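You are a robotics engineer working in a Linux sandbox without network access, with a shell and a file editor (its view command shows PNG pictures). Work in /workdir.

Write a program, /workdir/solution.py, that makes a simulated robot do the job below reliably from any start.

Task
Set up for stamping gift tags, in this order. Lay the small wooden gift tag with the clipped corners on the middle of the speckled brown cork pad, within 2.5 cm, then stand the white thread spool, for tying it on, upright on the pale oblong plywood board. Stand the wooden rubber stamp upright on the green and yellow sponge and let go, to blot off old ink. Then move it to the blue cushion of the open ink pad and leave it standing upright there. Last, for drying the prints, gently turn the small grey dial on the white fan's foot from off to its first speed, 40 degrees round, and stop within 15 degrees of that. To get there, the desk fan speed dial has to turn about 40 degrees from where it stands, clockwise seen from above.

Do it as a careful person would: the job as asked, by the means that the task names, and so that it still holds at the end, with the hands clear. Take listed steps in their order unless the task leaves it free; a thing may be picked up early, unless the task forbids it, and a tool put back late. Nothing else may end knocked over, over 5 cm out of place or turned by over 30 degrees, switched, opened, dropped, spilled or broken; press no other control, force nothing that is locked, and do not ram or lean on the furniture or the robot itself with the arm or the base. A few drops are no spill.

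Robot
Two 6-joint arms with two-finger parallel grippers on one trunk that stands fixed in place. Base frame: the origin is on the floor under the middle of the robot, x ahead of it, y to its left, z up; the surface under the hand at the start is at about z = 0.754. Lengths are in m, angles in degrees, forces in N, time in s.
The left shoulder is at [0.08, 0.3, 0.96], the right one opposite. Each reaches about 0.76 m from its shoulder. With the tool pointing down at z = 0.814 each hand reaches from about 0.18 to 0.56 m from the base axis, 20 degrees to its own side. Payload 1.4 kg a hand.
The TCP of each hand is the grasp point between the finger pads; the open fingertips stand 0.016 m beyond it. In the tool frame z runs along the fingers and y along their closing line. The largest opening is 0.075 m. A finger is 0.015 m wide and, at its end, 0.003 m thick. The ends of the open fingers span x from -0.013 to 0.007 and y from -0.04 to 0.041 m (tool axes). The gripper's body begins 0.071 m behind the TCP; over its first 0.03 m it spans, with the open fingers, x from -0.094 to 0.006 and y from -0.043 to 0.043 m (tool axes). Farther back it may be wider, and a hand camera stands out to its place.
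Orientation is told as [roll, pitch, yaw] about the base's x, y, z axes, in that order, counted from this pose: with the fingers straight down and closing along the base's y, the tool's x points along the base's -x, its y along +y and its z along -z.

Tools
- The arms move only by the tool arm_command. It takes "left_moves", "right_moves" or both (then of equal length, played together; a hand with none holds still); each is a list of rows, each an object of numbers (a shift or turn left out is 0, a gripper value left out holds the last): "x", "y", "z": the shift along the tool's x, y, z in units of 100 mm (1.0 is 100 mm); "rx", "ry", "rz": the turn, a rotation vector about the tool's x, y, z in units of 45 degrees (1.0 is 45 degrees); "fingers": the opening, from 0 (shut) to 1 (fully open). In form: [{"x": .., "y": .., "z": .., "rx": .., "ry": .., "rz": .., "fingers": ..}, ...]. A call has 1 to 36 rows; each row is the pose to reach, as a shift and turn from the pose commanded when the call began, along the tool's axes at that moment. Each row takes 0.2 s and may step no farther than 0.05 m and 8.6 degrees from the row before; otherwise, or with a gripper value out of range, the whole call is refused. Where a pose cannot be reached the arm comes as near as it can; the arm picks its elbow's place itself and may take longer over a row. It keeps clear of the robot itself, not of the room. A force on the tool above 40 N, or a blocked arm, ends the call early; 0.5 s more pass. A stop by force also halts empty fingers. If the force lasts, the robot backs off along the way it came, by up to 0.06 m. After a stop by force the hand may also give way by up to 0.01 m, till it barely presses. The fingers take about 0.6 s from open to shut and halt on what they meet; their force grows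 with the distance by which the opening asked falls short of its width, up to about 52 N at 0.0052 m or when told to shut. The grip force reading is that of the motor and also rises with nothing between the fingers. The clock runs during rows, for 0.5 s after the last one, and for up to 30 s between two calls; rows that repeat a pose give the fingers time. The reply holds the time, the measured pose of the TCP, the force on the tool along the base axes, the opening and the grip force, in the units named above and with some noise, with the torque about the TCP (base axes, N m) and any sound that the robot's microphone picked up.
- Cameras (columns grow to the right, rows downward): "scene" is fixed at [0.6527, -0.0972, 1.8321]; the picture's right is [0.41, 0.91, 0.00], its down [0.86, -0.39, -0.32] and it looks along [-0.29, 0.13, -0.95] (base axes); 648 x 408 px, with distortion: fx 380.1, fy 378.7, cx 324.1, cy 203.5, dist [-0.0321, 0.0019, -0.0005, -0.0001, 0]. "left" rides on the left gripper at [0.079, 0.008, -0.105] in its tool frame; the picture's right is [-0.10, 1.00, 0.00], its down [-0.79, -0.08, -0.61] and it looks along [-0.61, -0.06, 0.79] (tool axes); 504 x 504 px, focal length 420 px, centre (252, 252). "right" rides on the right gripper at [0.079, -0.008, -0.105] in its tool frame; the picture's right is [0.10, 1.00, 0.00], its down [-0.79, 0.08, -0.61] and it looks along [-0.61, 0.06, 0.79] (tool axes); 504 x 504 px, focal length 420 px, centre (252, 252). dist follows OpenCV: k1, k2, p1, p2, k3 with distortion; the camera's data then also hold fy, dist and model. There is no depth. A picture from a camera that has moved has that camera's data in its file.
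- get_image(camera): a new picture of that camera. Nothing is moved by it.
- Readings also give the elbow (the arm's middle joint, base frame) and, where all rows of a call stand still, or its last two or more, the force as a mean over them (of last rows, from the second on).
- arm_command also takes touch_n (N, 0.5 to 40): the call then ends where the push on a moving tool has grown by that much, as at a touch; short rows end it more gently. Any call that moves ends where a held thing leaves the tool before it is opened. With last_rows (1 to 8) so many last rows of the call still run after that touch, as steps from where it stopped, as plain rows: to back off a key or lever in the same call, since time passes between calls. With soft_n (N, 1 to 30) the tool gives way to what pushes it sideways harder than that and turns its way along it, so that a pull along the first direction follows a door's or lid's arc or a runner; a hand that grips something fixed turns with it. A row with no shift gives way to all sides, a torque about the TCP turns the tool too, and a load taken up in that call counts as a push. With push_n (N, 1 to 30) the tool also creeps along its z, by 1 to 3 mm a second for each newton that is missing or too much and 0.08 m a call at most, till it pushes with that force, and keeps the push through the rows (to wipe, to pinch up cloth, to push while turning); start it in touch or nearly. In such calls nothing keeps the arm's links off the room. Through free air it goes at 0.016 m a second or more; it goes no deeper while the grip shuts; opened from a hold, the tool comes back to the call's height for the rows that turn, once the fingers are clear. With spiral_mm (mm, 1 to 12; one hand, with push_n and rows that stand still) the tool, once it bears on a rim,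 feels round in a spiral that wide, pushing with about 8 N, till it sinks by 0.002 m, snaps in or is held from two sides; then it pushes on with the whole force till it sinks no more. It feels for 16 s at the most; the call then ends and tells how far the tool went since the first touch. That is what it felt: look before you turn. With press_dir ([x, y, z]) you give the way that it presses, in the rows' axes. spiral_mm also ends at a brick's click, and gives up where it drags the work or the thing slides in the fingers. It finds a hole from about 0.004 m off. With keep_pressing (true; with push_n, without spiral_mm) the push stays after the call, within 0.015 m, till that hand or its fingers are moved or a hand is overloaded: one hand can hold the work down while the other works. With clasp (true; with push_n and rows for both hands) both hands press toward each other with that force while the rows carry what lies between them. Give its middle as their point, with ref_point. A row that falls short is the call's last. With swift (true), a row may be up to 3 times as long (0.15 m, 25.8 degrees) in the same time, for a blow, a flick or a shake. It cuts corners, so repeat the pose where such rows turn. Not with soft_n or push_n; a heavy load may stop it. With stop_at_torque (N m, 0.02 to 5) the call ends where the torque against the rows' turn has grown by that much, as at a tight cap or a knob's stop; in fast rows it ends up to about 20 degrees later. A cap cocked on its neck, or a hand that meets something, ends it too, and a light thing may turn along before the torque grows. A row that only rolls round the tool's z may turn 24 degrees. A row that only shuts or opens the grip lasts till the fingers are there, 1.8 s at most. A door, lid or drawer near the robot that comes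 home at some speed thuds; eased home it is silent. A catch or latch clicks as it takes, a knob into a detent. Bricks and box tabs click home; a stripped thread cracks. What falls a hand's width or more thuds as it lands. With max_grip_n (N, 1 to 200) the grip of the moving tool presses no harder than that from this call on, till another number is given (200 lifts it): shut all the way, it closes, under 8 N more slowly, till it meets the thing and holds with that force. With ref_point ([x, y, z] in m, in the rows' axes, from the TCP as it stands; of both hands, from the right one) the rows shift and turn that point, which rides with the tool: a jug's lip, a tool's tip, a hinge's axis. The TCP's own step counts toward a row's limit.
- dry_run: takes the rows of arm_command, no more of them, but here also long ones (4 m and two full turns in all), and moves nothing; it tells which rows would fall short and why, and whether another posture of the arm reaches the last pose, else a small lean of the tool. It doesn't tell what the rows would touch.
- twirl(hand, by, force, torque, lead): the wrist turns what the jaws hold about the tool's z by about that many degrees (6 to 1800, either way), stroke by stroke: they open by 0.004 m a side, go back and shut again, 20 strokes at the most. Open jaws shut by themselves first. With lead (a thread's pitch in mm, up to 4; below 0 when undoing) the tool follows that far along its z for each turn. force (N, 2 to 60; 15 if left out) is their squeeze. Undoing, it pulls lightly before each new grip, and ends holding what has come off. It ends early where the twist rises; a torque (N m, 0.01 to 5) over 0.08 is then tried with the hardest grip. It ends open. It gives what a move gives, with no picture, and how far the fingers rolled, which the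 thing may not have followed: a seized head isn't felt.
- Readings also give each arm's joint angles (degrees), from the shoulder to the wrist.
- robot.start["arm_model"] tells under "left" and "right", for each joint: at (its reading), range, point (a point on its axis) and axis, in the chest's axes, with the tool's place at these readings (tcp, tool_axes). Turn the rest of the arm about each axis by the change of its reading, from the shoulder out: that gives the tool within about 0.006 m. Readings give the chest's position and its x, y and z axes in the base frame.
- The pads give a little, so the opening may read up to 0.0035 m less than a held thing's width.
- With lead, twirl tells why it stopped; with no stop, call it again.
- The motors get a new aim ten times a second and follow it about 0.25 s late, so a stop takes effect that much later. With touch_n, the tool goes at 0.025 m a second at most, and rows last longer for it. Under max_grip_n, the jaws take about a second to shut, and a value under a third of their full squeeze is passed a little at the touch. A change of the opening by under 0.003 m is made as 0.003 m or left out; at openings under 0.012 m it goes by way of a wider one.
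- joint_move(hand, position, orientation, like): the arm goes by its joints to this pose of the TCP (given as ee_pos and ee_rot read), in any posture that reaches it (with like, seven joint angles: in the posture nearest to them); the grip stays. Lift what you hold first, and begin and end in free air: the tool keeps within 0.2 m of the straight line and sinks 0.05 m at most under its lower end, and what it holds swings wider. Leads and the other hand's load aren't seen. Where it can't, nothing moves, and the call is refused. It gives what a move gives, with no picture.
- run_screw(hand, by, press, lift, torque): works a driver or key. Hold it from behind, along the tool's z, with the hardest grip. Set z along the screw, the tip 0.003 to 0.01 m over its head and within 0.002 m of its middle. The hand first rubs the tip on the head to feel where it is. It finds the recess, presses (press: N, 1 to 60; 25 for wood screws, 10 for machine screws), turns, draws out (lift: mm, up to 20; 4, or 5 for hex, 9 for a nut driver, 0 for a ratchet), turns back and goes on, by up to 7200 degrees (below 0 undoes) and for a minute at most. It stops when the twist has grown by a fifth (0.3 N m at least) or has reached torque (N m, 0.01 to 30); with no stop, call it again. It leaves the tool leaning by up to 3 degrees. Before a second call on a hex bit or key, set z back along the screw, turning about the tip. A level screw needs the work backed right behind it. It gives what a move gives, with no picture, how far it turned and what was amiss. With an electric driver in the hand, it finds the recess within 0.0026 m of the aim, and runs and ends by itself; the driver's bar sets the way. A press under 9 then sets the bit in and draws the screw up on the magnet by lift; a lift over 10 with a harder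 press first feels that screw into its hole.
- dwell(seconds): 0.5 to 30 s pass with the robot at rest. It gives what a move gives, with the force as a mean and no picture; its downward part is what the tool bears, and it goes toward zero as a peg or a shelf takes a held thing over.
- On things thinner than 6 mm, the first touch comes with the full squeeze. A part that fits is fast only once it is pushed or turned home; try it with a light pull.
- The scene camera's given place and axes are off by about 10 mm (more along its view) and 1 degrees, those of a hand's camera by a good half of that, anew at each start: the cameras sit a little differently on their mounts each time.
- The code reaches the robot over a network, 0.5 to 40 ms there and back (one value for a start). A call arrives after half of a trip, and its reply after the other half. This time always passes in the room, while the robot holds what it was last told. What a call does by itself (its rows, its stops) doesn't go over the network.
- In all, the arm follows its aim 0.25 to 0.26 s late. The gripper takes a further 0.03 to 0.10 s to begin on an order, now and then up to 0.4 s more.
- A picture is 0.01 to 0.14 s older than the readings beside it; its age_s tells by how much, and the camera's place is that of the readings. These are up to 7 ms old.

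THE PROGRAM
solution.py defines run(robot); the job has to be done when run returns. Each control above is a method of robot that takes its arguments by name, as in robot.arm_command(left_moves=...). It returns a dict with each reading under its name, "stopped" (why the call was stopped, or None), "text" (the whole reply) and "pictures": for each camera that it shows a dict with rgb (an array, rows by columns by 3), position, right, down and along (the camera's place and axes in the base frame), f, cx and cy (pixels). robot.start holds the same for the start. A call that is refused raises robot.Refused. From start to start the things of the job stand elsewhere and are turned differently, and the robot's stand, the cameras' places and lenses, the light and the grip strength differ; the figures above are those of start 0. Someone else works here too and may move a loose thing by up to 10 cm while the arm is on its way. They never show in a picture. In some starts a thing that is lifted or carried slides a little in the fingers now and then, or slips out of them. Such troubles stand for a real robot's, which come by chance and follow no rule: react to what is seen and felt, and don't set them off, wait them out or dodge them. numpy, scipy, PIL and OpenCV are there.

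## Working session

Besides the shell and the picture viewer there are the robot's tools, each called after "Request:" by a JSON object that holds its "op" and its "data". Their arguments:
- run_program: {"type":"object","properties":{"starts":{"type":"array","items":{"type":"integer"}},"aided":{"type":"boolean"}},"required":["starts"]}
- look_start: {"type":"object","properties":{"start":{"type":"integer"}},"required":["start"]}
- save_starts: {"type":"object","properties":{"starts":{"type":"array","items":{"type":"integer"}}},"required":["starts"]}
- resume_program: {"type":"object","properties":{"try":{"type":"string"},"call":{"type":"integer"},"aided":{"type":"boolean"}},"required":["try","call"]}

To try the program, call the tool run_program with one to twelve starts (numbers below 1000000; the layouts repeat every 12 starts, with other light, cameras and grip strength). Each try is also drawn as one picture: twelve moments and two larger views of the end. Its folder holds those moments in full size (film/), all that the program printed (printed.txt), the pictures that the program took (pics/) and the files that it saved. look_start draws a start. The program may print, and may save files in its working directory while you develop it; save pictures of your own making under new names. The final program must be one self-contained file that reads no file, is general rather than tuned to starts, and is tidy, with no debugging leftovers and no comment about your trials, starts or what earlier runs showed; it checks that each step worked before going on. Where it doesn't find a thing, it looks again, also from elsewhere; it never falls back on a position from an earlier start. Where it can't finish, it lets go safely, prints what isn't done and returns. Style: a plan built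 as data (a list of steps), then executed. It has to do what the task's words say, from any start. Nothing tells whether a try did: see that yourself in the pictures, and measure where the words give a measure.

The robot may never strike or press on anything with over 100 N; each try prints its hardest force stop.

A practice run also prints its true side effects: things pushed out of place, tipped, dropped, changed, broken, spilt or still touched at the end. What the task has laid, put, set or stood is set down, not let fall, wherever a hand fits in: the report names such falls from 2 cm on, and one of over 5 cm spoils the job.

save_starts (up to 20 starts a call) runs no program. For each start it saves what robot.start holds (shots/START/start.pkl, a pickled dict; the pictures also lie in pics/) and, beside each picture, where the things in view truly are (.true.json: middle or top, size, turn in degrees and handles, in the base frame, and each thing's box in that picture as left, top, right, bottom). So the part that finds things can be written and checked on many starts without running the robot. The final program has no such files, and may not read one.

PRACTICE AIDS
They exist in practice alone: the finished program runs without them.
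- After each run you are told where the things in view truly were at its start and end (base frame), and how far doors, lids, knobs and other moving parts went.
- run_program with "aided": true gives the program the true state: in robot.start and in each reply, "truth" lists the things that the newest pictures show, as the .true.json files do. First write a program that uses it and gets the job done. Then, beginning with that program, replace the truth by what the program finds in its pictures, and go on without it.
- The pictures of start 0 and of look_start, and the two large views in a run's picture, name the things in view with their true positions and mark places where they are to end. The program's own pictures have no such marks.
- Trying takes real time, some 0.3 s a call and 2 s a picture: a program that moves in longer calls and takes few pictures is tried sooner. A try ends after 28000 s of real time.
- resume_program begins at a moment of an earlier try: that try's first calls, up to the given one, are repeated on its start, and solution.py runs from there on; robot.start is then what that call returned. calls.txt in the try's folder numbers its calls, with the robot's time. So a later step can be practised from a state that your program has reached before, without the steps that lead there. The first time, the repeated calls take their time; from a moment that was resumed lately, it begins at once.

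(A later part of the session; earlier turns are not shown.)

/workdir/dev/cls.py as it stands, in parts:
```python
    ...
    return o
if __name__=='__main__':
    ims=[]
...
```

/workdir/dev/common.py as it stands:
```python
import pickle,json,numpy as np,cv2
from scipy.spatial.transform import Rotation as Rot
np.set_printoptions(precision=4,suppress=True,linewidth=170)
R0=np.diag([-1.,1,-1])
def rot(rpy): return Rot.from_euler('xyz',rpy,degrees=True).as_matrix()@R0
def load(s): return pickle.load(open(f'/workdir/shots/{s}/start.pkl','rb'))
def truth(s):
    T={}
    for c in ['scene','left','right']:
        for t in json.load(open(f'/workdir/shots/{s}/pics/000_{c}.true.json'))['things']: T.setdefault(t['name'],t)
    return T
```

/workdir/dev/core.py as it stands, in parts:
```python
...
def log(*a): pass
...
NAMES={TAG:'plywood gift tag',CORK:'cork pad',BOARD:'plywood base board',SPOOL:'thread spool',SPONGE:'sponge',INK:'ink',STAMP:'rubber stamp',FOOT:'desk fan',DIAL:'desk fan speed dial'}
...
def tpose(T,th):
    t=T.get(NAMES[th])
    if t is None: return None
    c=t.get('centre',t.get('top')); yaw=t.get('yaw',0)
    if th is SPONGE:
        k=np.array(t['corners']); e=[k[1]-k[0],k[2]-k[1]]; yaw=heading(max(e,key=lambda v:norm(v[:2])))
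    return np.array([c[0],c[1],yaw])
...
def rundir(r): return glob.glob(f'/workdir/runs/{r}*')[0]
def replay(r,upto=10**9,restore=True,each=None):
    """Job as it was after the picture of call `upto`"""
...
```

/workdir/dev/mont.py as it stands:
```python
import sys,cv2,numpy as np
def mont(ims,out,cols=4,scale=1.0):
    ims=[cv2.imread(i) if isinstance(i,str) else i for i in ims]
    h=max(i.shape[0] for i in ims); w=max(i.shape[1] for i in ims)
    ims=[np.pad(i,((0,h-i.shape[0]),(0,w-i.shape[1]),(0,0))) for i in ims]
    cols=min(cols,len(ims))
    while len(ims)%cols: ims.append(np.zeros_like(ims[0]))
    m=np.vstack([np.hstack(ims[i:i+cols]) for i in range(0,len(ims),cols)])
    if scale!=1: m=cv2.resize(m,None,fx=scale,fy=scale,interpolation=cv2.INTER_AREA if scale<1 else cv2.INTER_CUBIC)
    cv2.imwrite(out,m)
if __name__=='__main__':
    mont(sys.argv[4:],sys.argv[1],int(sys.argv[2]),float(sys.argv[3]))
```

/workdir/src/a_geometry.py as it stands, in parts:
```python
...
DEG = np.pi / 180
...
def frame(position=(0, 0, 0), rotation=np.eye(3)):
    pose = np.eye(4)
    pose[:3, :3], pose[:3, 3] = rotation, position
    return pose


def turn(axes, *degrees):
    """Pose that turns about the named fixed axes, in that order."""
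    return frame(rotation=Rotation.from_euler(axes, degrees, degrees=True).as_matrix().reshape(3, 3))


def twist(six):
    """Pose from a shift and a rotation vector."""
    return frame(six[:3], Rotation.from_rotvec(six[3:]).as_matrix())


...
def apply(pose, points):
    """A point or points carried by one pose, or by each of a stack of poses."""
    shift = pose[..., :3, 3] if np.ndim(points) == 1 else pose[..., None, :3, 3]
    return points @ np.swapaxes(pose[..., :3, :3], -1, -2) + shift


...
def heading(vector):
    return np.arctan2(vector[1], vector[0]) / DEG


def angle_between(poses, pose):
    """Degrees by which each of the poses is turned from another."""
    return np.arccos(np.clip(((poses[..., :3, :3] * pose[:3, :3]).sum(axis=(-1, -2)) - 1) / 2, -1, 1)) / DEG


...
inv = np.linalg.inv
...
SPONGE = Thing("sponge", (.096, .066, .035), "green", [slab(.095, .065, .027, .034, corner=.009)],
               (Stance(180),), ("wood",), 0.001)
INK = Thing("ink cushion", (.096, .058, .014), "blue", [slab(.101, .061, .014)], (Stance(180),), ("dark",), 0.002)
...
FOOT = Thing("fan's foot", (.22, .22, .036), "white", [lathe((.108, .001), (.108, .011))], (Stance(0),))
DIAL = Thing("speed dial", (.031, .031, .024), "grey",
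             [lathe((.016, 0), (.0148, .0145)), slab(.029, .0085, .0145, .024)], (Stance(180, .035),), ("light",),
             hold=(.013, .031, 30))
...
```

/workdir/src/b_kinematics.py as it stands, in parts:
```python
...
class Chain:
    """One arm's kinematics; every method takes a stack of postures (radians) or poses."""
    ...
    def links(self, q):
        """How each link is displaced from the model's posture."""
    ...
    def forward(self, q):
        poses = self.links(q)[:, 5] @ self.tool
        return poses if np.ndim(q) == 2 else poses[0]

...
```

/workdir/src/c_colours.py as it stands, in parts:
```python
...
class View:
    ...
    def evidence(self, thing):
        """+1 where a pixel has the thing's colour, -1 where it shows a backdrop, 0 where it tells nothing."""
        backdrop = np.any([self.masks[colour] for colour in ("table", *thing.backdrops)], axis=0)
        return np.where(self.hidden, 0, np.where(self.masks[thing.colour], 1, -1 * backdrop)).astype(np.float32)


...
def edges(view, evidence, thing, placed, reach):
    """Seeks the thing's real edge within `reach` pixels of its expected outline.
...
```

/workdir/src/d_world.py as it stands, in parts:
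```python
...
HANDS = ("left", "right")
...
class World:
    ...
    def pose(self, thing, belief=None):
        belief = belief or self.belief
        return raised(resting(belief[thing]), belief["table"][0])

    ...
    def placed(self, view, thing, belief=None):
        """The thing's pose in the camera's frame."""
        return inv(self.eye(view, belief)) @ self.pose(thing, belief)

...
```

```bash
cd /workdir && grep -v touch runs/011_start1/trace.txt | cut -c1-170
```

```text
[3 4s] scene   sponge*:-15,4 cushion*:-9,4 board*:-8,7 pad*:-10,9 tag*:-12,6 spool*:-14,7 stamp*:-13,-0
[5 5s] right (0.259,-0.166,0.953 az34 t-3)  sponge:-9,11 MISSED-foot-gone
[7 5s] right (0.266,-0.066,0.948 az48 t11)  board:-15,6 pad:-17,8 tag:-19,4 MISSED-foot-gone
[9 5s] right (0.345,-0.078,0.945 az39 t37)  cushion:-16,-2 board:-15,0 tag:-20,-0 MISSED-foot-gone
[11 6s] right (0.418,-0.250,0.948 az9 t38)  foot*:-19,-5
[14 6s] left (0.304,0.234,0.960 az-18 t3)  cushion:4,-17 pad:5,-7
[17 7s] left (0.249,0.030,0.949 az-53 t15)  sponge:-9,-13 stamp:-15,-20
[19 7s] left (0.388,0.229,0.945 az-12 t15)  cushion:7,-27 tag:3,-17
[21 7s] left (0.415,0.269,0.950 az-6 t37)  cushion:6,-27 board:12,-27
[21 8s] choose 0.26 left put (0.443,0.226,0.792 az1 t0)
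[24 8s] left (0.450,0.226,0.834 az-1 t-0)  pad*:9,-18
[27 9s] left (0.423,0.115,0.840 az-98 t1)  tag*:3,-17
[27 9s] holds put the gift tag on the cork pad [-0.0277 -0.1107  0.0004] 0.9999994009343001 0.1275816442182572
[27 9s] choose 0.26 left put (0.443,0.225,0.793 az1 t0)
[30 9s] left (0.419,0.116,0.810 az-93 t-0)  tag*:3,-17
[35 9s] take (0.420,0.116,0.776 az-93 t0) err [-1.9  1.9  2.4] 0.4deg f [-1.8  1.7  3.9] gap 0.075
[38 10s] left (0.415,0.120,0.796 az-92 t-2)  MISSED-pad
[38 10s] glance 1.0 0.64
[41 10s] left (0.440,0.284,0.830 az1 t-1)  pad*:9,-16
[44 11s] left (0.442,0.225,0.830 az2 t-1)  MISSED-pad
[49 11s] put (0.442,0.226,0.796 az1 t-1) err [-0.7 -0.1  1.6] 0.2deg f [2.  0.4 3. ] gap 0.059
[53 11s] left (0.444,0.225,0.859 az-1 t0)  MISSED-pad tag*:9,-17
[53 11s] holds put the gift tag on the cork pad [-0.0022  0.0058  0.0187] 0.9999857250877557 0.007254767999143201
Done: put the gift tag on the cork pad.
[53 12s] choose 0.92 left put (0.652,0.272,0.797 az119 t-35)
[58 13s] left (0.602,0.258,0.858 az18 t20)  board*:14,-29
[60 13s] left (0.237,0.158,0.850 az18 t-10)  spool*:4,-8
[60 13s] holds put the thread spool on the plywood board [-0.0523  0.4449 -0.0002] 0.9999941192984328 0.4157962654743184
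[60 14s] choose 0.96 left put (0.654,0.271,0.798 az118 t-35)
[62 15s] left (0.216,0.156,0.824 az30 t-34)  spool*:4,-8
[63 15s] take (0.217,0.156,0.788 az30 t-35) err [-1.3  0.6  1. ] 0.6deg f [-1.2 -0.3  1.5] gap 0.075
[66 15s] left (0.215,0.156,0.818 az30 t-36)  MISSED-board
[66 15s] glance 0.96 0.76
[69 16s] left (0.635,0.329,0.864 az118 t-36)  board*:14,-29
[72 16s] left (0.653,0.275,0.830 az119 t-35)  board*:14,-29
[80 16s] put (0.653,0.271,0.797 az118 t-35) err [ 2.   0.8 -0.7] 0.7deg f [-4.5 -1.2  2.6] gap 0.025
[84 17s] left (0.599,0.250,0.869 az28 t30)  board*:14,-29 spool*:15,-29
[84 17s] holds put the thread spool on the plywood board [ 0.0004 -0.0038  0.0079] 0.9999279045970174 -0.02493144730410058
Done: put the thread spool on the plywood board.
[84 19s] choose 1.92 right put (0.313,-0.100,0.855 az144 t-5)
[89 20s] right (0.308,-0.098,0.864 az139 t-0)  sponge*:-16,-17
[92 21s] right (0.389,-0.320,0.934 az91 t1)  sponge:-15,-14 stamp*:-25,-16
[92 21s] holds put the rubber stamp on the sponge [-0.2029 -0.023   0.0008] 0.9999425586665562 0.18532821930552723
[92 24s] choose 1.22 right put (0.300,-0.095,0.853 az-26 t35)
[95 24s] right (0.373,-0.285,0.852 az-73 t35)  MISSED-stamp
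[98 24s] take (0.374,-0.285,0.819 az-73 t35) err [-0.4 -0.1 -2.1] 0.4deg f [-0.2 -0.4 -1.1] gap 0.075
[101 24s] right (0.372,-0.286,0.848 az-73 t35)  MISSED-sponge
[101 25s] glance 1.0 0.76
[103 25s] right (0.300,-0.037,0.888 az-26 t36)  MISSED-sponge
[106 25s] right (0.301,-0.095,0.888 az-26 t35)  MISSED-sponge
[114 26s] put (0.300,-0.095,0.852 az-26 t35) err [ 3.7 -1.5 -1.7] 1.4deg f [-1.2 -1.6  3.6] gap 0.0298
[118 26s] right (0.265,-0.075,0.923 az-30 t20)  sponge*:-5,-20 stamp*:-5,-19
[118 26s] holds put the rubber stamp on the sponge [-0.006  -0.0006  0.035 ] 0.9999861248327291 -0.009095037710276525
Done: put the rubber stamp on the sponge.
[118 27s] choose 0.28 left put (0.644,0.127,0.831 az20 t40)
[122 28s] left (0.610,0.125,0.838 az4 t30)  cushion*:7,-30
[125 29s] left (0.279,-0.067,0.915 az-48 t30)  MISSED-sponge stamp*:-6,-15
[125 29s] holds put the rubber stamp on the ink cushion [0.235  0.3305 0.0328] 0.9998296702500626 0.33634351689886166
[125 30s] choose 0.29 left put (0.644,0.127,0.831 az20 t45)
[128 31s] left (0.313,-0.102,0.884 az-43 t44)  stamp*:-5,-15
[129 31s] take (0.314,-0.102,0.849 az-42 t45) err [0.8 0.5 1.6] 0.1deg f [-0.3 -0.2  0.7] gap 0.0749
[132 31s] left (0.311,-0.096,0.868 az-42 t43)  MISSED-cushion
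[132 31s] glance 1.0 0.72
[135 32s] left (0.606,0.165,0.867 az20 t46)  MISSED-cushion spool:16,-29
[137 32s] left (0.645,0.129,0.864 az21 t45)  MISSED-cushion
[144 32s] put (0.645,0.127,0.831 az20 t45) err [ 1.7 -1.2  1.5] 0.9deg f [-5.6  3.4  1.1] gap 0.0299
[150 33s] left (0.591,0.114,0.893 az14 t30)  cushion*:6,-31 stamp*:8,-30
[150 33s] holds put the rubber stamp on the ink cushion [-0.0032 -0.0003  0.0132] 0.999766260389013 -0.012503397787570359
Done: put the rubber stamp on the ink cushion.
[154 34s] right (0.504,-0.177,0.906 az-13 t39)  foot*:-12,-39 dial*:-7,-36 a-173/0.0
[157 34s] right (0.554,-0.214,0.895 az-2 t40)  foot*:-13,-39 dial*:-8,-36 a-174/0.0
[160 35s] right (0.530,-0.139,0.914 az-32 t40)  foot*:-12,-39 dial*:-9,-35 a-175/0.0
[160 35s] dial 0.0 -177.7535017186315
[160 36s] stroke 5.36974633594196 [np.float64(-8.0), np.float64(-14.666666666666668), np.float64(-21.333333333333336), np.float64(-28.0)] 66
[169 36s] at dial (0.647,-0.214,0.811 az-8 t66) err [ 0.5 -0.1 -0.8] 0.3deg f [ 3.4  1.4 -2.1] gap 0.0507
[170 36s] shut (0.647,-0.214,0.811 az-8 t66) err [ 0.5  0.3 -1.1] 0.4deg f [ 1.6  1.8 -0.4] gap 0.0309
[171 36s] swing (0.647,-0.213,0.810 az-15 t66) err [-0.6  0.7  0.1] 1.3deg f [-3.5 -0.8  0.2] gap 0.0309
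[172 36s] swing (0.648,-0.212,0.810 az-21 t66) err [-0.5  0.4  1.5] 0.7deg f [-0.9  0.3  0. ] gap 0.0309
[173 36s] swing (0.648,-0.211,0.810 az-28 t66) err [-0.3 -2.9  2.4] 0.9deg f [-8.6 -3.8  2.2] gap 0.0309
[180 37s] right (0.551,-0.196,0.892 az-12 t40)  foot*:-12,-40 dial*:-8,-37 a-155/20.4
[183 37s] right (0.546,-0.115,0.916 az-42 t40)  foot*:-12,-40 dial*:-9,-37 a-155/20.4
[183 37s] dial 16.8466965791541 -160.9068051394774
[183 38s] stroke 5.654583246566695 [np.float64(-4.211674144788525), np.float64(-8.070558048262841), np.float64(-11.929441951737157), np.float64(-15.788325855211475)] 64
[192 38s] at dial (0.650,-0.210,0.812 az-4 t64) err [2.1 0.1 3.5] 0.9deg f [-11.3   0.2   4.5] gap 0.051
[193 38s] shut (0.650,-0.210,0.812 az-4 t64) err [2.1 0.3 2.5] 1.0deg f [-11.6  -1.    4.2] gap 0.0303
[194 38s] swing (0.652,-0.209,0.814 az-8 t65) err [-0.  -0.6  0.2] 1.1deg f [-13.6  -2.6   5.1] gap 0.0302
[195 38s] swing (0.652,-0.209,0.814 az-12 t65) err [ 0.4 -1.2  2. ] 0.3deg f [-13.7  -1.9   5.1] gap 0.0302
[196 38s] swing (0.652,-0.209,0.814 az-16 t65) err [ 1.3 -1.5  3.4] 0.6deg f [-13.1  -3.7   5.7] gap 0.0302
[203 39s] right (0.538,-0.167,0.941 az-22 t30)  foot*:-12,-41 dial*:-8,-37 a-147/28.6
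[206 39s] right (0.557,-0.232,0.892 az8 t40)  foot*:-11,-39 dial*:-8,-36 a-147/28.6
[206 39s] dial 25.739210183842943 -152.01429153478855
[206 40s] stroke 1.888603656275104 [np.float64(-9.869605091921471), np.float64(-14.623201697307156), np.float64(-19.37679830269284), np.float64(-24.13039490807853)] 64
[215 40s] at dial (0.651,-0.209,0.811 az-10 t64) err [5.5 4.7 8.1] 1.8deg f [-7.6  0.   4.8] gap 0.051
[215 40s] shut (0.651,-0.209,0.811 az-10 t64) err [5.5 4.7 8.1] 1.8deg f [-7.6  0.   4.8] gap 0.051
[222 40s] right (0.560,-0.175,0.891 az-21 t40)  foot*:-12,-39 dial*:-9,-36 a-146/28.6
[225 41s] right (0.535,-0.233,0.942 az9 t30)  foot*:-11,-38 dial*:-8,-35 a-146/28.6
[225 41s] dial 25.845422351869587 -151.9080793667619
[225 42s] stroke 0.8612015632021458 [np.float64(-5.9227111759347935), np.float64(-10.640903725311599), np.float64(-15.359096274688403), np.float64(-20.077288824065207)] 6
[234 42s] at dial (0.653,-0.208,0.811 az-6 t64) err [2.9 3.3 3.2] 1.1deg f [-10.8   2.2   3.8] gap 0.051
[234 42s] shut (0.653,-0.208,0.811 az-6 t64) err [2.9 3.3 3.2] 1.1deg f [-10.8   2.2   3.8] gap 0.051
[243 42s] right (0.557,-0.191,0.891 az-12 t40)  foot*:-11,-38 dial*:-8,-35 a-147/28.6
[245 43s] right (0.546,-0.113,0.912 az-41 t40)  foot*:-11,-39 dial*:-8,-36 a-147/28.6
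[245 43s] dial 25.341797107635784 -152.4117046109957
[245 44s] stroke 0.8769503962960231 [np.float64(-5.670898553817892), np.float64(-10.556966184605965), np.float64(-15.443033815394037), np.float64(-20.329101446182108)] 64
[254 44s] at dial (0.652,-0.209,0.811 az-6 t64) err [ 2.6 -0.   4.7] 0.9deg f [-6.1 -0.8  4.1] gap 0.051
[254 44s] shut (0.652,-0.209,0.811 az-6 t64) err [ 2.6 -0.   4.7] 0.9deg f [-6.1 -0.8  4.1] gap 0.051
[261 44s] right (0.558,-0.191,0.893 az-11 t40)  foot*:-11,-37 dial*:-8,-33 a-148/28.6
[264 45s] right (0.523,-0.261,0.915 az18 t40)  foot*:-10,-36 dial*:-7,-33 a-148/28.6
[264 45s] dial 24.512144090759506 -153.241357627872
[264 46s] stroke 0.9593380944150005 [np.float64(-4.256072045379753), np.float64(-9.418690681793251), np.float64(-14.581309318206749), np.float64(-19.743927954620247)] 64
[273 46s] at dial (0.653,-0.207,0.811 az-4 t64) err [2.9 1.2 4.6] 1.0deg f [-10.    0.4   5.7] gap 0.0508
[273 46s] shut (0.653,-0.207,0.811 az-4 t64) err [2.9 1.2 4.6] 1.0deg f [-10.    0.4   5.7] gap 0.0508
[279 47s] right (0.559,-0.191,0.890 az-11 t40)  foot*:-10,-37 dial*:-7,-34 a-148/28.6
[282 48s] right (0.522,-0.261,0.915 az18 t40)  foot*:-10,-36 dial*:-7,-33 a-148/28.6
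[282 48s] dial 24.068950442402553 -153.68455127622894
[282 48s] stroke 0.9451245535671406 [np.float64(-4.034475221201276), np.float64(-9.344825073733759), np.float64(-14.655174926266241), np.float64(-19.965524778798724)] 64
[289 48s] at dial (0.654,-0.207,0.811 az-4 t64) err [-0.6 -0.3 -1.7] 0.4deg f [-1.3  0.8  0.9] gap 0.051
[290 48s] shut (0.654,-0.207,0.811 az-4 t64) err [ 0.5 -1.1 -0.9] 0.7deg f [-2.9 -1.1  1.5] gap 0.0306
[291 48s] swing (0.654,-0.208,0.810 az-10 t64) err [-0.8  0.3  0.1] 1.7deg f [-5.8 -1.6 -0.5] gap 0.0306
[292 48s] swing (0.654,-0.207,0.810 az-15 t64) err [-0.  -1.   1.9] 0.5deg f [-7.1 -2.8  1.8] gap 0.0306
[293 48s] swing (0.654,-0.206,0.810 az-21 t64) err [ 0.1 -1.8  2.9] 0.8deg f [-8.5 -2.5  1.4] gap 0.0306
[300 49s] right (0.561,-0.190,0.895 az-11 t40)  foot*:-9,-40 dial*:-6,-37 a-128/46.4
[303 50s] right (0.550,-0.114,0.915 az-42 t40)  foot*:-9,-40 dial*:-6,-37 a-128/46.4
[303 50s] dial 43.05651017159789 -134.6969915470336
Done: turn the speed dial by 40 degrees.
[305 51s] scene   sponge*:-7,-15 cushion*:8,-28 board*:14,-28 MISSED-pad tag*:9,-19 spool*:15,-27 stamp*:10,-28 dial:-7,-33 a-128/46.4
[305 51s] holds put the gift tag on the cork pad [-0.004   0.0044  0.0182] 0.9999974561799196 0.009073539803284986
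[305 51s] holds put the thread spool on the plywood board [ 0.0002 -0.003   0.0084] 0.9999091251612231 -0.02570241131462533
[305 51s] holds put the rubber stamp on the ink cushion [-0.0036 -0.0008  0.013 ] 0.9998041747885636 -0.012050734052844566
```

```bash
cd /workdir && grep -v "touch\|holds" runs/011_start2/trace.txt | cut -c1-150
```

```text
[3 5s] scene   sponge*:-21,14 cushion*:-18,12 board*:-17,19 pad*:-18,18 tag*:-20,14 spool*:-20,17 stamp*:-19,12
[5 5s] right (0.260,-0.160,0.949 az34 t-3)  cushion:-12,6 MISSED-foot-gone
[7 5s] right (0.273,-0.056,0.951 az47 t14)  sponge:-14,6 board:-8,11 pad:-11,10 spool:-14,10 MISSED-foot-gone
[9 6s] right (0.345,-0.074,0.949 az39 t38)  cushion:-13,3 board:-10,10 pad:-13,9 MISSED-foot-gone
[11 6s] right (0.417,-0.249,0.950 az9 t38)  foot*:-9,7
[14 7s] left (0.297,0.241,0.958 az-15 t-1)  cushion:-1,-8 pad:-1,-1 spool:-3,2
[16 7s] left (0.257,0.043,0.948 az-52 t14)  stamp:-7,-8
[18 7s] left (0.378,0.226,0.948 az-12 t15)  cushion:-5,-6 board:-4,-2 pad:-6,-2
[20 8s] left (0.421,0.268,0.949 az-5 t38)  cushion:-6,-5
[20 8s] choose 0.28 left put (0.408,0.203,0.794 az-114 t10)
[22 9s] left (0.414,0.213,0.844 az-116 t10)  pad*:-14,-8
[24 9s] left (0.447,0.106,0.843 az-89 t10)  tag*:-11,-8
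[24 10s] choose 0.28 left put (0.403,0.196,0.794 az-115 t10)
[26 10s] left (0.445,0.088,0.811 az-91 t10)  tag*:-10,-8
[31 10s] take (0.444,0.090,0.776 az-91 t10) err [-1.8  0.8  3.7] 0.6deg f [-1.5  1.2  4. ] gap 0.0751
[34 10s] left (0.437,0.092,0.795 az-91 t9)  MISSED-pad
[34 11s] glance 1.0 0.68
[36 11s] left (0.371,0.213,0.837 az-114 t10)  sponge:-6,-4 pad*:-5,-8
[39 11s] left (0.412,0.198,0.835 az-114 t10)  pad*:-4,-7 spool:-3,-2
[45 12s] put (0.411,0.198,0.800 az-115 t10) err [0.1 0.1 0.3] 0.2deg f [-2.1  0.4  3.3] gap 0.0591
[49 12s] left (0.418,0.208,0.865 az-117 t10)  pad*:-5,-7 tag*:-4,-6
Done: put the gift tag on the cork pad.
[49 13s] choose 0.02 left put (0.586,0.310,0.797 az-107 t-10)
[52 14s] left (0.562,0.354,0.863 az-59 t21)  board*:1,-7
[54 14s] left (0.257,0.165,0.854 az-101 t-10)  spool*:-4,-2
[54 15s] choose 0.01 left put (0.585,0.309,0.796 az-107 t-10)
[57 15s] left (0.261,0.180,0.822 az-100 t-10)  spool*:-3,-2
[58 16s] take (0.261,0.180,0.787 az-100 t-10) err [0.1 1.7 0.1] 0.3deg f [-0.6  0.   1.7] gap 0.0751
[61 16s] left (0.258,0.185,0.816 az-100 t-10)  MISSED-board
[61 16s] glance 0.96 0.76
[64 16s] left (0.588,0.308,0.830 az-107 t-10)  board*:-0,-7
[67 17s] left (0.585,0.312,0.828 az-107 t-10)  board*:-0,-7
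[75 17s] put (0.585,0.311,0.795 az-107 t-10) err [1.2 0.5 0.6] 0.6deg f [ 1.3 -1.   4.5] gap 0.0248
[79 18s] left (0.570,0.328,0.860 az-60 t20)  board*:-1,-7 spool*:0,-8
Done: put the thread spool on the plywood board.
[79 20s] choose 0.83 right put (0.272,0.044,0.851 az124 t55)
[84 21s] right (0.294,0.013,0.851 az129 t30)  sponge*:-7,-5
[87 22s] right (0.351,-0.170,0.878 az-34 t30)  stamp*:-10,-8
[87 24s] choose 0.8 right put (0.267,0.048,0.857 az-56 t-40)
[90 24s] right (0.403,-0.203,0.859 az140 t-40)  stamp*:-10,-6
[91 24s] take (0.401,-0.201,0.823 az140 t-40) err [1.  0.7 0.3] 0.7deg f [-1.5 -1.6  1.6] gap 0.0751
[94 24s] right (0.398,-0.205,0.851 az140 t-40)  MISSED-sponge
[94 25s] glance 1.0 0.68
[97 25s] right (0.286,0.008,0.895 az-56 t-39)  sponge*:-7,-4
[101 25s] right (0.266,0.050,0.891 az-56 t-40)  MISSED-sponge
[108 26s] put (0.267,0.049,0.856 az-56 t-40) err [ 1.6  3.3 -1.5] 1.4deg f [-0.4 -0.1  3.4] gap 0.03
[113 26s] right (0.275,0.040,0.932 az-41 t-10)  sponge*:-7,-4 stamp*:-7,-4
Done: put the rubber stamp on the sponge.
[113 28s] choose 0.13 left put (0.617,0.106,0.831 az-14 t30)
[117 28s] left (0.579,0.111,0.837 az-9 t30)  cushion*:-4,-12
[120 29s] left (0.275,0.065,0.905 az-99 t10)  MISSED-sponge stamp*:-7,-5
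[120 30s] choose 0.14 left put (0.618,0.106,0.830 az-24 t30)
[122 30s] left (0.272,0.056,0.889 az-117 t30)  stamp*:-7,-5
[125 31s] take (0.273,0.055,0.851 az-116 t31) err [ 0.2 -0.1 -1.2] 0.3deg f [-2.3  0.   0.5] gap 0.0748
[128 31s] left (0.272,0.057,0.878 az-116 t31)  MISSED-cushion
[128 31s] glance 1.0 0.72
[131 31s] left (0.577,0.081,0.865 az-24 t30)  cushion*:-4,-12
[133 32s] left (0.619,0.105,0.862 az-23 t30)  MISSED-cushion
[137 32s] put (0.618,0.105,0.829 az-24 t30) err [ 2.3 -0.9  1.6] 0.6deg f [11.4 -3.7  3.3] gap 0.03
[142 32s] left (0.561,0.128,0.890 az-19 t30)  cushion*:-6,-11 stamp*:-4,-13
Done: put the rubber stamp on the ink cushion.
[145 33s] right (0.502,-0.197,0.907 az-1 t40)  foot*:-11,-14 dial*:-8,-13 a1/0.0
[148 34s] right (0.525,-0.122,0.913 az-30 t40)  foot*:-11,-14 dial*:-8,-13 a1/0.0
[151 35s] right (0.507,-0.196,0.915 az0 t40)  foot*:-11,-14 dial*:-8,-13 a1/0.0
[151 35s] dial 0.0 -0.4973152189344635
[151 35s] stroke 5.721629776937693 [np.float64(30.0), np.float64(23.333333333333332), np.float64(16.666666666666664), np.float64(10.0)] 66
[158 36s] at dial (0.649,-0.197,0.810 az30 t66) err [ 4.  -2.4  4.1] 1.0deg f [-5.9 -2.5  3.8] gap 0.0508
[158 36s] shut (0.649,-0.197,0.810 az30 t66) err [ 4.  -2.4  4.1] 1.0deg f [-5.9 -2.5  3.8] gap 0.0508
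[165 36s] right (0.554,-0.214,0.893 az10 t40)  foot*:-11,-11 dial*:-7,-9 a0/0.3
[169 37s] right (0.535,-0.149,0.936 az-20 t30)  foot*:-11,-12 dial*:-8,-10 a2/0.3
[169 37s] dial 1.309545661107279 0.8122304421728183
[169 38s] stroke 4.137526550199469 [np.float64(-10.32738641527682), np.float64(-16.77579547175894), np.float64(-23.22420452824106), np.float64(-29.672
[177] STOPPED stopped in row 3 (right hand): the arm was blocked (hand on something outside); the commanded pose is now the measured one
[177 38s] at dial (0.648,-0.189,0.810 az-10 t66) err [11.9  5.9 26.8] 6.0deg f [-3.3 -1.2  1.8] gap 0.0505
[177 38s] shut (0.648,-0.189,0.810 az-10 t66) err [11.9  5.9 26.8] 6.0deg f [-3.3 -1.2  1.8] gap 0.0505
[184 38s] right (0.553,-0.212,0.890 az11 t40)  foot*:-11,-13 dial*:-7,-12 a0/0.2
[186 39s] right (0.559,-0.161,0.891 az-20 t40)  foot*:-11,-13 dial*:-7,-12 a1/0.2
[186 39s] dial 0.8768290085928214 0.37951378965835836
[186 39s] stroke 4.219168431963901 [np.float64(-10.219207252148205), np.float64(-16.73973575071607), np.float64(-23.26026424928393), np.float64(-29.78
[191 40s] at dial (0.648,-0.190,0.810 az-10 t66) err [ 0.1 -0.2 -1. ] 0.2deg f [-4.2 -1.4  1.8] gap 0.0505
[192 40s] shut (0.648,-0.190,0.810 az-10 t66) err [ 0.1 -0.7 -1.4] 0.3deg f [-2.7 -0.4  2.4] gap 0.0311
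[193 40s] swing (0.649,-0.190,0.809 az-17 t66) err [-0.2  0.9  0. ] 0.9deg f [-5.7 -2.2  1.4] gap 0.0311
[194 40s] swing (0.649,-0.189,0.809 az-23 t66) err [-0.2  0.1  0.3] 0.2deg f [-6.  -3.   1.9] gap 0.0311
[195 40s] swing (0.649,-0.188,0.809 az-30 t66) err [ 0.3 -0.6  0.1] 0.8deg f [-7.9 -2.8  3.4] gap 0.0311
[202 40s] right (0.551,-0.212,0.892 az10 t39)  foot*:-11,-14 dial*:-7,-13 a24/20.1
[205 41s] right (0.561,-0.155,0.892 az-20 t40)  foot*:-11,-13 dial*:-7,-12 a23/20.1
[205 41s] dial 20.234012754537417 19.736697535602953
[205 41s] stroke 1.7245155656124627 [np.float64(-2.1170063772687087), np.float64(-8.705668792422902), np.float64(-15.294331207577097), np.float64(-21.
[212 42s] at dial (0.651,-0.187,0.811 az-2 t64) err [0.5 0.1 0.5] 0.3deg f [-6.  -1.   2.1] gap 0.051
[213 42s] shut (0.651,-0.187,0.811 az-2 t64) err [ 0.4 -0.9 -0.2] 0.1deg f [-2.7 -0.6  1. ] gap 0.0311
[214 42s] swing (0.652,-0.187,0.811 az-9 t64) err [-0.2  0.9  0.3] 1.1deg f [-4.  -1.4  1.9] gap 0.0311
[215 42s] swing (0.652,-0.186,0.811 az-15 t64) err [-0.2  0.2  0.3] 0.3deg f [-5.9 -2.5  2.2] gap 0.0311
[216 42s] swing (0.652,-0.185,0.811 az-22 t64) err [ 0.2 -1.1  1. ] 1.1deg f [-8.  -2.2  1.6] gap 0.0311
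[223 42s] right (0.555,-0.173,0.891 az-9 t40)  foot*:-11,-16 dial*:-7,-14 a42/40.8
[226 43s] right (0.523,-0.246,0.914 az21 t40)  foot*:-10,-15 dial*:-7,-14 a42/40.8
[226 43s] dial 39.07699771323993 38.57968249430547
Done: turn the speed dial by 40 degrees.
[228 44s] scene   sponge*:-7,-5 cushion*:-5,-11 board*:-0,-9 pad*:-5,-8 tag*:-4,-7 spool*:-0,-10 stamp*:-2,-9 dial:-9,-13 a42/40.8
```

```bash
cd /workdir && cat dev/bundle.py; for s in 4 5; do grep -A100 "Done: put the rubber stamp on the ink" runs/011_start$s/trace.txt | grep -v "holds\|swing" | cut -c1-130; done
```

```text
from fit import *
import sys
def fk(m,dq):
    R=np.eye(3); t=np.zeros(3); ax=[];pt=[]
    for k in (0,1,3,4,5,6):
        a=np.array(m['axis'][k]); a=a/np.linalg.norm(a); p=np.array(m['point'][k])+[0,0,0.96]
        ax.append(R@a); pt.append(R@p+t)
        Q=Rot.from_rotvec(a*np.radians(dq[k]-m['at'][k])).as_matrix()
        t=R@(p-Q@p)+t; R=R@Q
    return R@np.array(m['tool_axes']).T, R@(np.array(m['tcp'])+[0,0,0.96])+t, np.array(ax), np.array(pt)
def grav(ax,pt,tcp,R):
    # rough gravity torques
    ms=[(1.2,(pt[1]+pt[2])/2,1),(1.0,(pt[2]+pt[3])/2,2),(0.45,pt[4],3),(0.4,pt[5],4),(0.7,tcp-0.11*R[:,2]-0.03*R[:,0],5)]
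    return np.array([sum(ax[j]@np.cross(c-pt[j],[0,0,-9.81*m]) for m,c,k in ms if k>=j) for j in range(6)])
for s in (1,5,7):
    st,out=pickle.load(open(f'cal{s}.pkl','rb')); m=st['arm_model']['left']
    for o in out:
        R,t,ax,pt=fk(m,o['state']['left_joint angles']); o['ax']=ax;o['pt']=pt; o['g']=grav(ax,pt,t,R)
        o['fkerr']=np.linalg.norm(t-o['state']['left_ee_pos'])
    print('fk err',np.max([o['fkerr'] for o in out]))
    def cam(o,x):
        dq=x[:6]+x[12:18]*o['g']
        C,t=o['C'],o['t']
        t=t+C@x[9:12]; C=C@Rot.from_rotvec(x[6:9]).as_matrix()
        for j in range(5,-1,-1):
            Q=Rot.from_rotvec(o['ax'][j]*dq[j]).as_matrix(); C=Q@C; t=Q@(t-o['pt'][j])+o['pt'][j]
        return C,t
    def models(x):
        V=tagm(0.016+x[30],0.016+x[31])*[1+x[32],1+x[33],1]
        return [V,box(.09+x[34],.07+x[35],0,.018),box(.13+x[36],.09+x[37],0,.009)]
    V0=models(np.zeros(40))
    def res(x,per=False):
        rs=[]; Vs=models(x)
        for o in out:
            C,t=cam(o,x); ro=[]
            for k,(q,e) in enumerate(o['E']):
                if e is None: continue
                M,U,N,i,j=e
                a=(np.linalg.norm(M-V0[k][i],axis=1)/np.linalg.norm(V0[k][j]-V0[k][i],axis=1))[:,None]
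                W=place(Vs[k][i]*(1-a)+Vs[k][j]*a,q+x[18+4*k:22+4*k])
                ro.append(((proj(W,C,t,419.6*(1+x[38]))-U)*N).sum(1))
            rs.append(np.concatenate(ro))
        if per: return rs
        return np.r_[np.concatenate(rs),x/sig*3]
    for mode in ('off','off+grav'):
        sig=np.r_[[.05]*6,[.015]*3,[.01]*3,[1e-6 if mode=='off' else 0.02]*6,[.0003,.0003,.0001,.005]*3,.003,.003,.02,.02,[.0005]*4,.02,1]
        r=least_squares(res,np.zeros(40),loss='soft_l1',f_scale=1,x_scale=sig,max_nfev=15); x=r.x
        print(s,mode,'med',np.median(np.abs(r.fun[:-40])).round(2),'p90',np.percentile(np.abs(r.fun[:-40]),90).round(2))
        print('  off',np.degrees(x[:6]).round(2),'mount',np.degrees(x[6:9]).round(2),(x[9:12]*1000).round(1),'grav deg/Nm',np.degrees(x[12:18]).round(2))
        print('  obj',(x[18:30]*1000).round(1),'dims',x[30:39])
    print(' per',np.array([np.sqrt(np.mean(np.clip(a,-10,10)**2)) for a in res(x,True)]).round(1))
    print(' g mean',np.mean([o['g'] for o in out],0),np.std([o['g'] for o in out],0))
Done: put the rubber stamp on the ink cushion.
[152 34s] right (0.512,-0.153,0.903 az-10 t40)  foot*:-3,-3 dial*:2,-3 a2/0.0
[155 35s] right (0.563,-0.185,0.886 az1 t40)  foot*:-2,-3 dial*:2,-3 a2/0.0
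[158 36s] right (0.535,-0.112,0.910 az-29 t40)  foot*:-3,-3 dial*:2,-4 a1/0.0
[158 36s] dial 0.0 1.7561372720262796
[158 36s] stroke 5.324840447444741 [np.float64(-8.0), np.float64(-14.666666666666668), np.float64(-21.333333333333336), np.float64
[163 36s] at dial (0.658,-0.183,0.805 az-8 t66) err [0.6 0.6 0.4] 0.1deg f [-8.7 -1.8  4.2] gap 0.0507
[164 36s] shut (0.658,-0.183,0.805 az-8 t66) err [1.7 0.5 0.7] 0.2deg f [-4.6 -0.3  2.4] gap 0.0307
[176 37s] right (0.564,-0.170,0.890 az-9 t40)  foot*:-2,-4 dial*:3,-4 a20/20.2
[179 38s] right (0.550,-0.090,0.908 az-39 t40)  foot*:-3,-4 dial*:3,-5 a-156/20.2
[179 38s] dial 21.75826015126566 -156.48560257670806
[179 38s] stroke 5.211657376575333 [np.float64(0.12086992436717026), np.float64(-5.959710025210943), np.float64(-12.04028997478905
[183 38s] at dial (0.659,-0.181,0.805 az0 t64) err [-0.6  0.2  0.7] 0.3deg f [-5.4  0.1  1.4] gap 0.0507
[184 38s] shut (0.659,-0.181,0.805 az0 t64) err [-0.3  2.9  0.9] 1.2deg f [-6.6 -1.8  1.6] gap 0.0309
[194 39s] right (0.564,-0.169,0.886 az-9 t40)  foot*:-2,-3 dial*:3,-4 a-141/38.1
[197 40s] right (0.550,-0.089,0.910 az-39 t40)  foot*:-2,-4 dial*:2,-5 a-143/38.1
[197 40s] dial 34.24439713908558 -143.99946558888814
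[197 40s] stroke 5.443188264252259 [np.float64(-20.12219856954279), np.float64(-22.040732856514264), np.float64(-23.95926714348573
[204 41s] at dial (0.660,-0.177,0.805 az-20 t66) err [-0.5 -0.6  0.2] 0.2deg f [-5.9 -1.2  2. ] gap 0.0507
[205 41s] shut (0.660,-0.177,0.805 az-20 t66) err [ 0.5 -0.1  0. ] 0.7deg f [-7.7 -2.   1.3] gap 0.0309
[215 41s] right (0.563,-0.167,0.886 az-9 t40)  foot*:-2,-3 dial*:2,-3 a-134/42.9
[218 42s] right (0.537,-0.234,0.910 az21 t40)  foot*:-2,-2 dial*:2,-2 a-134/42.9
[218 42s] dial 39.652478634686304 -138.59138409328742
Done: turn the speed dial by 40 degrees.
[220 43s] scene   sponge*:-6,2 cushion*:-6,-1 board*:-4,2 MISSED-pad tag*:-5,2 spool*:-5,1 stamp*:-3,2 dial:-1,-1 a-134/42.9
Done: put the rubber stamp on the ink cushion.
[156 34s] right (0.523,-0.217,0.913 az-3 t40)  foot*:13,4 dial*:17,3 a0/0.0
[159 35s] right (0.579,-0.239,0.895 az7 t40)  foot*:14,4 dial*:18,3 a0/0.0
[162 36s] right (0.544,-0.169,0.915 az-23 t40)  foot*:15,5 dial*:18,4 a-0/0.0
[162 36s] dial 0.0 0.496130545262286
[162 36s] stroke 5.610093274610288 [np.float64(24.0), np.float64(17.333333333333332), np.float64(10.666666666666666), np.float64(4
[168 37s] at dial (0.674,-0.230,0.814 az24 t64) err [ 0.2 -0.7  0.8] 0.3deg f [-13.1  -1.3   1.9] gap 0.0507
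[169 37s] shut (0.674,-0.230,0.814 az24 t64) err [-2.7  2.  -2.3] 2.2deg f [-9.  -1.7  3. ] gap 0.0314
[178 37s] right (0.577,-0.238,0.895 az6 t40)  foot*:16,5 dial*:19,4 a20/19.3
[181 38s] right (0.557,-0.147,0.917 az-33 t40)  foot*:15,5 dial*:18,4 a20/19.3
[181 38s] dial 20.47110781665137 20.967238361913658
[181 38s] stroke 5.410994244782437 [np.float64(31.764446091674316), np.float64(25.25481536389144), np.float64(18.74518463610856), 
[188 39s] at dial (0.675,-0.231,0.813 az32 t66) err [ 4.7 -2.5  6.9] 1.4deg f [-7.5 -2.6  4.6] gap 0.0511
[188 39s] shut (0.675,-0.231,0.813 az32 t66) err [ 4.7 -2.5  6.9] 1.4deg f [-7.5 -2.6  4.6] gap 0.0511
[195 39s] right (0.577,-0.222,0.896 az-3 t40)  foot*:16,9 dial*:19,7 a20/23.5
[198 40s] right (0.558,-0.145,0.919 az-33 t40)  foot*:16,7 dial*:18,6 a21/23.5
[198 40s] dial 22.409963191811627 22.90609373707391
[198 40s] stroke 4.992448083653162 [np.float64(13.795018404094186), np.float64(7.931672801364729), np.float64(2.068327198635272), 
[204 41s] at dial (0.675,-0.228,0.814 az14 t64) err [-0.1 -0.9 -0.2] 0.4deg f [-4.9 -1.1  1. ] gap 0.0511
[205 41s] shut (0.675,-0.228,0.814 az14 t64) err [-1.8  2.3 -2. ] 1.2deg f [-3.7 -1.2  2.1] gap 0.0311
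[217 41s] right (0.581,-0.241,0.895 az7 t40)  foot*:16,9 dial*:19,7 a38/40.4
[220 42s] right (0.557,-0.145,0.917 az-33 t40)  foot*:17,9 dial*:19,7 a38/40.4
[220 42s] dial 40.1842660185918 40.68039656385409
Done: turn the speed dial by 40 degrees.
[222 42s] scene   sponge*:10,2 cushion*:11,6 board*:8,9 pad*:6,5 tag*:6,5 spool*:8,10 stamp*:11,7 dial:18,8 a38/40.4
```

```bash
cd /workdir/dev && cat > b2.py <<'EOF'
from core import *
from scipy.optimize import least_squares
def truepose(T,th):
    t=T.get(NAMES[th])
    if t is None or th is DIAL: return None
    if th is INK: return frame([*t['top'][:2],0.76])@turn('z',t['yaw'])
    p=tpose(T,th); c=t['centre']
    z={FOOT:0.76,SPONGE:0.76}.get(th, c[2]-th.size[2]/2)
    return frame([p[0],p[1],z])@turn('z',p[2])
def collect(run):
    obs=[]
    def each(job,v,e):
        w=job.world
        for th in v.seen:
            P=truepose(e['truth'],th)
            if P is None: continue
            est=w.pose(th)
            if th.stances[0].period==180 and angle_between(P,est)>90: P=P@turn('z',180)
            if th.stances[0].period==0: P=frame(P[:3,3],turn('z',heading(est[:,0]))[:3,:3])
            if angle_between(P,est)>15: print('skip',th.name); continue
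            pts,pix,nor,_,_=edges(v,v.evidence(th),th,w.placed(v,th),3)
            if len(pts)>10: obs.append(dict(n=e['n'],th=th.name,cam=v.camera,posture=v.posture,reading=v.reading,W=apply(P,pts),pix=pix,nor=nor,focal=v.focal,middle=v.middle,radial=v.radial,held=bool(e['held'])))
    job,v,e=replay(run,each=each); b=job.world.belief
    return dict(obs=obs,chains=job.world.chains,mounts=job.world.mounts,final={k:b[k] for k in b.slots if isinstance(k,str)})
if __name__=='__main__':
    for r in sys.argv[1:]:
        d=collect(r); d['chains']=None; pickle.dump(d,open(f'/workdir/dev/obs_{r}.pkl','wb'))
EOF
(python3 b2.py 011_start1 011_start2 &  python3 b2.py 011_start4 011_start5; wait)
cat > b3.py <<'EOF'
from core import *
from scipy.optimize import least_squares
def grav(ch,q):
    L=ch.links(q)[0]; ax=np.einsum('kij,kj->ki',L[:,:3,:3],ch.axes); pt=np.einsum('kij,kj->ki',L[:,:3,:3],ch.points)+L[:,:3,3]; T=L[5]@ch.tool
    ms=[(1.2,(pt[1]+pt[2])/2,1),(1.0,(pt[2]+pt[3])/2,2),(0.45,pt[4],3),(0.4,pt[5],4),(0.7,apply(T,np.array([-.03,0,-.11])),5)]
    return np.array([sum(ax[j]@np.cross(c-pt[j],[0,0,-9.81*m]) for m,c,k in ms if k>=j) for j in range(6)])
for r in sys.argv[1:]:
    d=pickle.load(open(f'obs_{r}.pkl','rb')); st,_=pickle.load(open(rundir(r)+'/log.pkl','rb'))
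    for hand in HANDS:
        ch=Chain(st,hand); O=[o for o in d['obs'] if o['cam']==hand]
        for o in O: o['g']=grav(ch,o['posture'])
        Q=np.array([o['posture'] for o in O]); G=np.array([o['g'] for o in O]); Rd=np.array([o['reading'] for o in O]); fix=inv(ch.forward(Q))@Rd
        def tools(x): return ch.forward(Q+x[:6]+x[12:18]*G)@fix
        def res(x,per=False):
            E=inv(tools(x)@d['mounts'][hand]@twist(x[6:12])); out=[]
            for o,e in zip(O,E):
                p=apply(e,o['W']); out.append((((p[:,:2]/p[:,2:]*o['focal']+o['middle'])-o['pix'])*o['nor']).sum(1))
            if per: return out
            return np.r_[np.concatenate([a*np.sqrt(10/len(a)) for a in out]),x/sig]
        print(r,hand,len(O),'EKF joints',(d['final'][hand+' joints']/DEG).round(2),'mount',(d['final'][hand][:3]*1000).round(1),(d['final'][hand][3:]/DEG).round(2))
        for mode in (0,1):
            sig=np.r_[[.05]*6,.005,.005,.012,[.012]*3,[0.02 if mode else 1e-6]*6]
            s=least_squares(res,np.zeros(18),loss='soft_l1',x_scale=sig,max_nfev=30); x=s.x
            per=np.array([np.sqrt(np.mean(a**2)) for a in res(x,True)])
            print('   joints',(x[:6]/DEG).round(2),'mount',(x[6:9]*1000).round(1),(x[9:12]/DEG).round(2),'grav',(x[12:]/DEG).round(2) if mode else '','rms med/max',np.median(per).round(2),per.max().round(1),'tcp err',np.abs(tools(x)-Rd)[:,:3,3].max(0).round(3))
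EOF
python3 b3.py 011_start1 011_start2 011_start4 011_start5
```

```text
skip gift tag
skip gift tag
011_start1 left 26 EKF joints [ 3.39 -0.21 -0.11 -2.22  0.9  -0.54] mount [-6.7 -1.   8.2] [-0.38 -0.34  0.16]
   joints [ 0.89 -0.26 -0.1  -0.16  0.52  3.  ] mount [ -0.5 -11.1   4.5] [-3.57 -1.56  3.56] grav  rms med/max 3.49 26.2 tcp err [0.005 0.01  0.004]
   joints [ 0.55 -1.18  1.76  0.64 -0.06  1.97] mount [-5.  -7.3  5.1] [-1.91 -0.53  3.59] grav [-0.    0.1  -0.57  0.65  3.07  0.44] rms med/max 3.5 21.4 tcp err [0.003 0.009 0.011]
011_start1 right 30 EKF joints [-3.15  0.26  0.72  4.54 -0.21 -1.41] mount [-5.   2.4 -3.5] [ 0.19 -0.57  0.74]
   joints [ 0.99  2.65 -2.78  5.07  2.24 -0.73] mount [-17.8   7.5   1.1] [1.64 0.75 1.98] grav  rms med/max 3.39 32.6 tcp err [0.012 0.008 0.017]
   joints [ 0.61  5.63 -2.93  6.84  1.66 -0.43] mount [-16.7  -1.   -0.1] [-0.09  0.66  1.48] grav [ 0.   -0.18 -0.49  1.18  2.76  1.01] rms med/max 3.4 31.9 tcp err [0.012 0.006 0.014]
011_start2 left 30 EKF joints [1.8  0.18 0.14 0.5  1.86 1.12] mount [  2.   -1.2 -18. ] [ 0.19  0.37 -0.28]
   joints [0.61 0.24 0.01 0.04 1.75 0.88] mount [  4.1  -3.9 -22.8] [-0.58  0.14 -0.98] grav  rms med/max 2.08 3.7 tcp err [0.001 0.002 0.003]
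   joints [ 0.55  0.39 -0.45  0.03  1.7   0.86] mount [  3.7  -4.8 -22.2] [-0.77  0.16 -0.98] grav [ 0.   -0.02  0.09  0.09  0.56  0.03] rms med/max 2.0 3.7 tcp err [0.002 0.002 0.003]
011_start2 right 26 EKF joints [-0.94 -0.38  0.9   2.38  0.66  1.8 ] mount [-0.  -3.8  8.9] [ 0.27 -0.34  0.18]
   joints [ 0.09  1.4  -1.43  2.22  1.83 -0.22] mount [-1.5 -2.2 13.1] [ 0.8  -0.02  2.08] grav  rms med/max 2.87 7.7 tcp err [0.002 0.006 0.008]
   joints [ 0.04  0.31 -1.41  3.92  1.57  1.21] mount [  0.2 -11.4  19.3] [ 0.17 -0.1   1.05] grav [-0.   -0.   -0.19  1.08  5.7  -0.24] rms med/max 2.58 6.2 tcp err [0.008 0.009 0.011]
011_start4 left 36 EKF joints [ 1.23  0.27  0.88  0.7   2.64 -0.7 ] mount [-2.2  0.8  8.2] [ 1.   -0.28 -0.02]
   joints [ 0.9   0.4  -0.69  1.04  2.38 -1.28] mount [-5.5  0.1  5.2] [ 0.96  0.45 -0.05] grav  rms med/max 2.93 8.2 tcp err [0.004 0.004 0.003]
   joints [ 0.54  1.21 -1.11  1.15  2.16 -1.61] mount [-5.7 -0.1  5.8] [ 0.58  0.5  -0.04] grav [ 0.   -0.05  0.03  0.3  -7.95  0.27] rms med/max 2.12 7.8 tcp err [0.004 0.005 0.003]
011_start4 right 24 EKF joints [ 0.21 -0.47  2.01 -0.43  0.55 -0.92] mount [1.1 7.5 4.2] [0.58 0.02 0.01]
   joints [ 0.56  0.21 -0.57  1.06  1.41 -1.01] mount [-1.7  5.9 -1.3] [0.62 0.52 0.5 ] grav  rms med/max 1.93 5.2 tcp err [0.003 0.003 0.003]
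   joints [ 0.92 -1.62  3.87  1.74  1.93 -1.14] mount [-5.3 -0.6  6.4] [0.42 0.82 1.03] grav [ 0.    0.07 -0.89  1.88  5.33  0.07] rms med/max 2.21 4.3 tcp err [0.009 0.006 0.011]
011_start5 left 25 EKF joints [-1.24  0.14 -0.87  0.14 -0.24  1.22] mount [ 2.6  0.6 -1.7] [ 0.78 -0.1   0.05]
   joints [-0.28  0.59 -0.73  0.37 -0.79 -0.22] mount [-1.7 -1.8 -6.9] [-0.06  0.89 -0.48] grav  rms med/max 1.68 4.3 tcp err [0.002 0.002 0.002]
   joints [-0.32  0.3  -0.51  0.25 -0.85 -0.21] mount [-2.3 -2.7 -6. ] [-0.11  0.97 -0.31] grav [-0.    0.01 -0.03  0.52  0.42 -0.1 ] rms med/max 1.49 4.3 tcp err [0.002 0.001 0.001]
011_start5 right 24 EKF joints [ 0.11 -0.88  0.47 -2.8  -1.7   0.64] mount [ 1.1  0.  -3.7] [ 0.52  0.6  -0.17]
   joints [-0.55 -1.71  1.83 -2.09 -2.63  2.16] mount [ 2.6 -7.5 -9. ] [-1.38  0.01 -1.82] grav  rms med/max 3.26 8.3 tcp err [0.004 0.006 0.008]
   joints [-0.77 -3.91  5.58 -1.41 -1.15  1.11] mount [ 8.7  4.4 -0.5] [-2.9   0.   -0.61] grav [-0.    0.13 -0.21 -0.12 13.81  0.03] rms med/max 2.51 7.8 tcp err [0.016 0.011 0.005]
```

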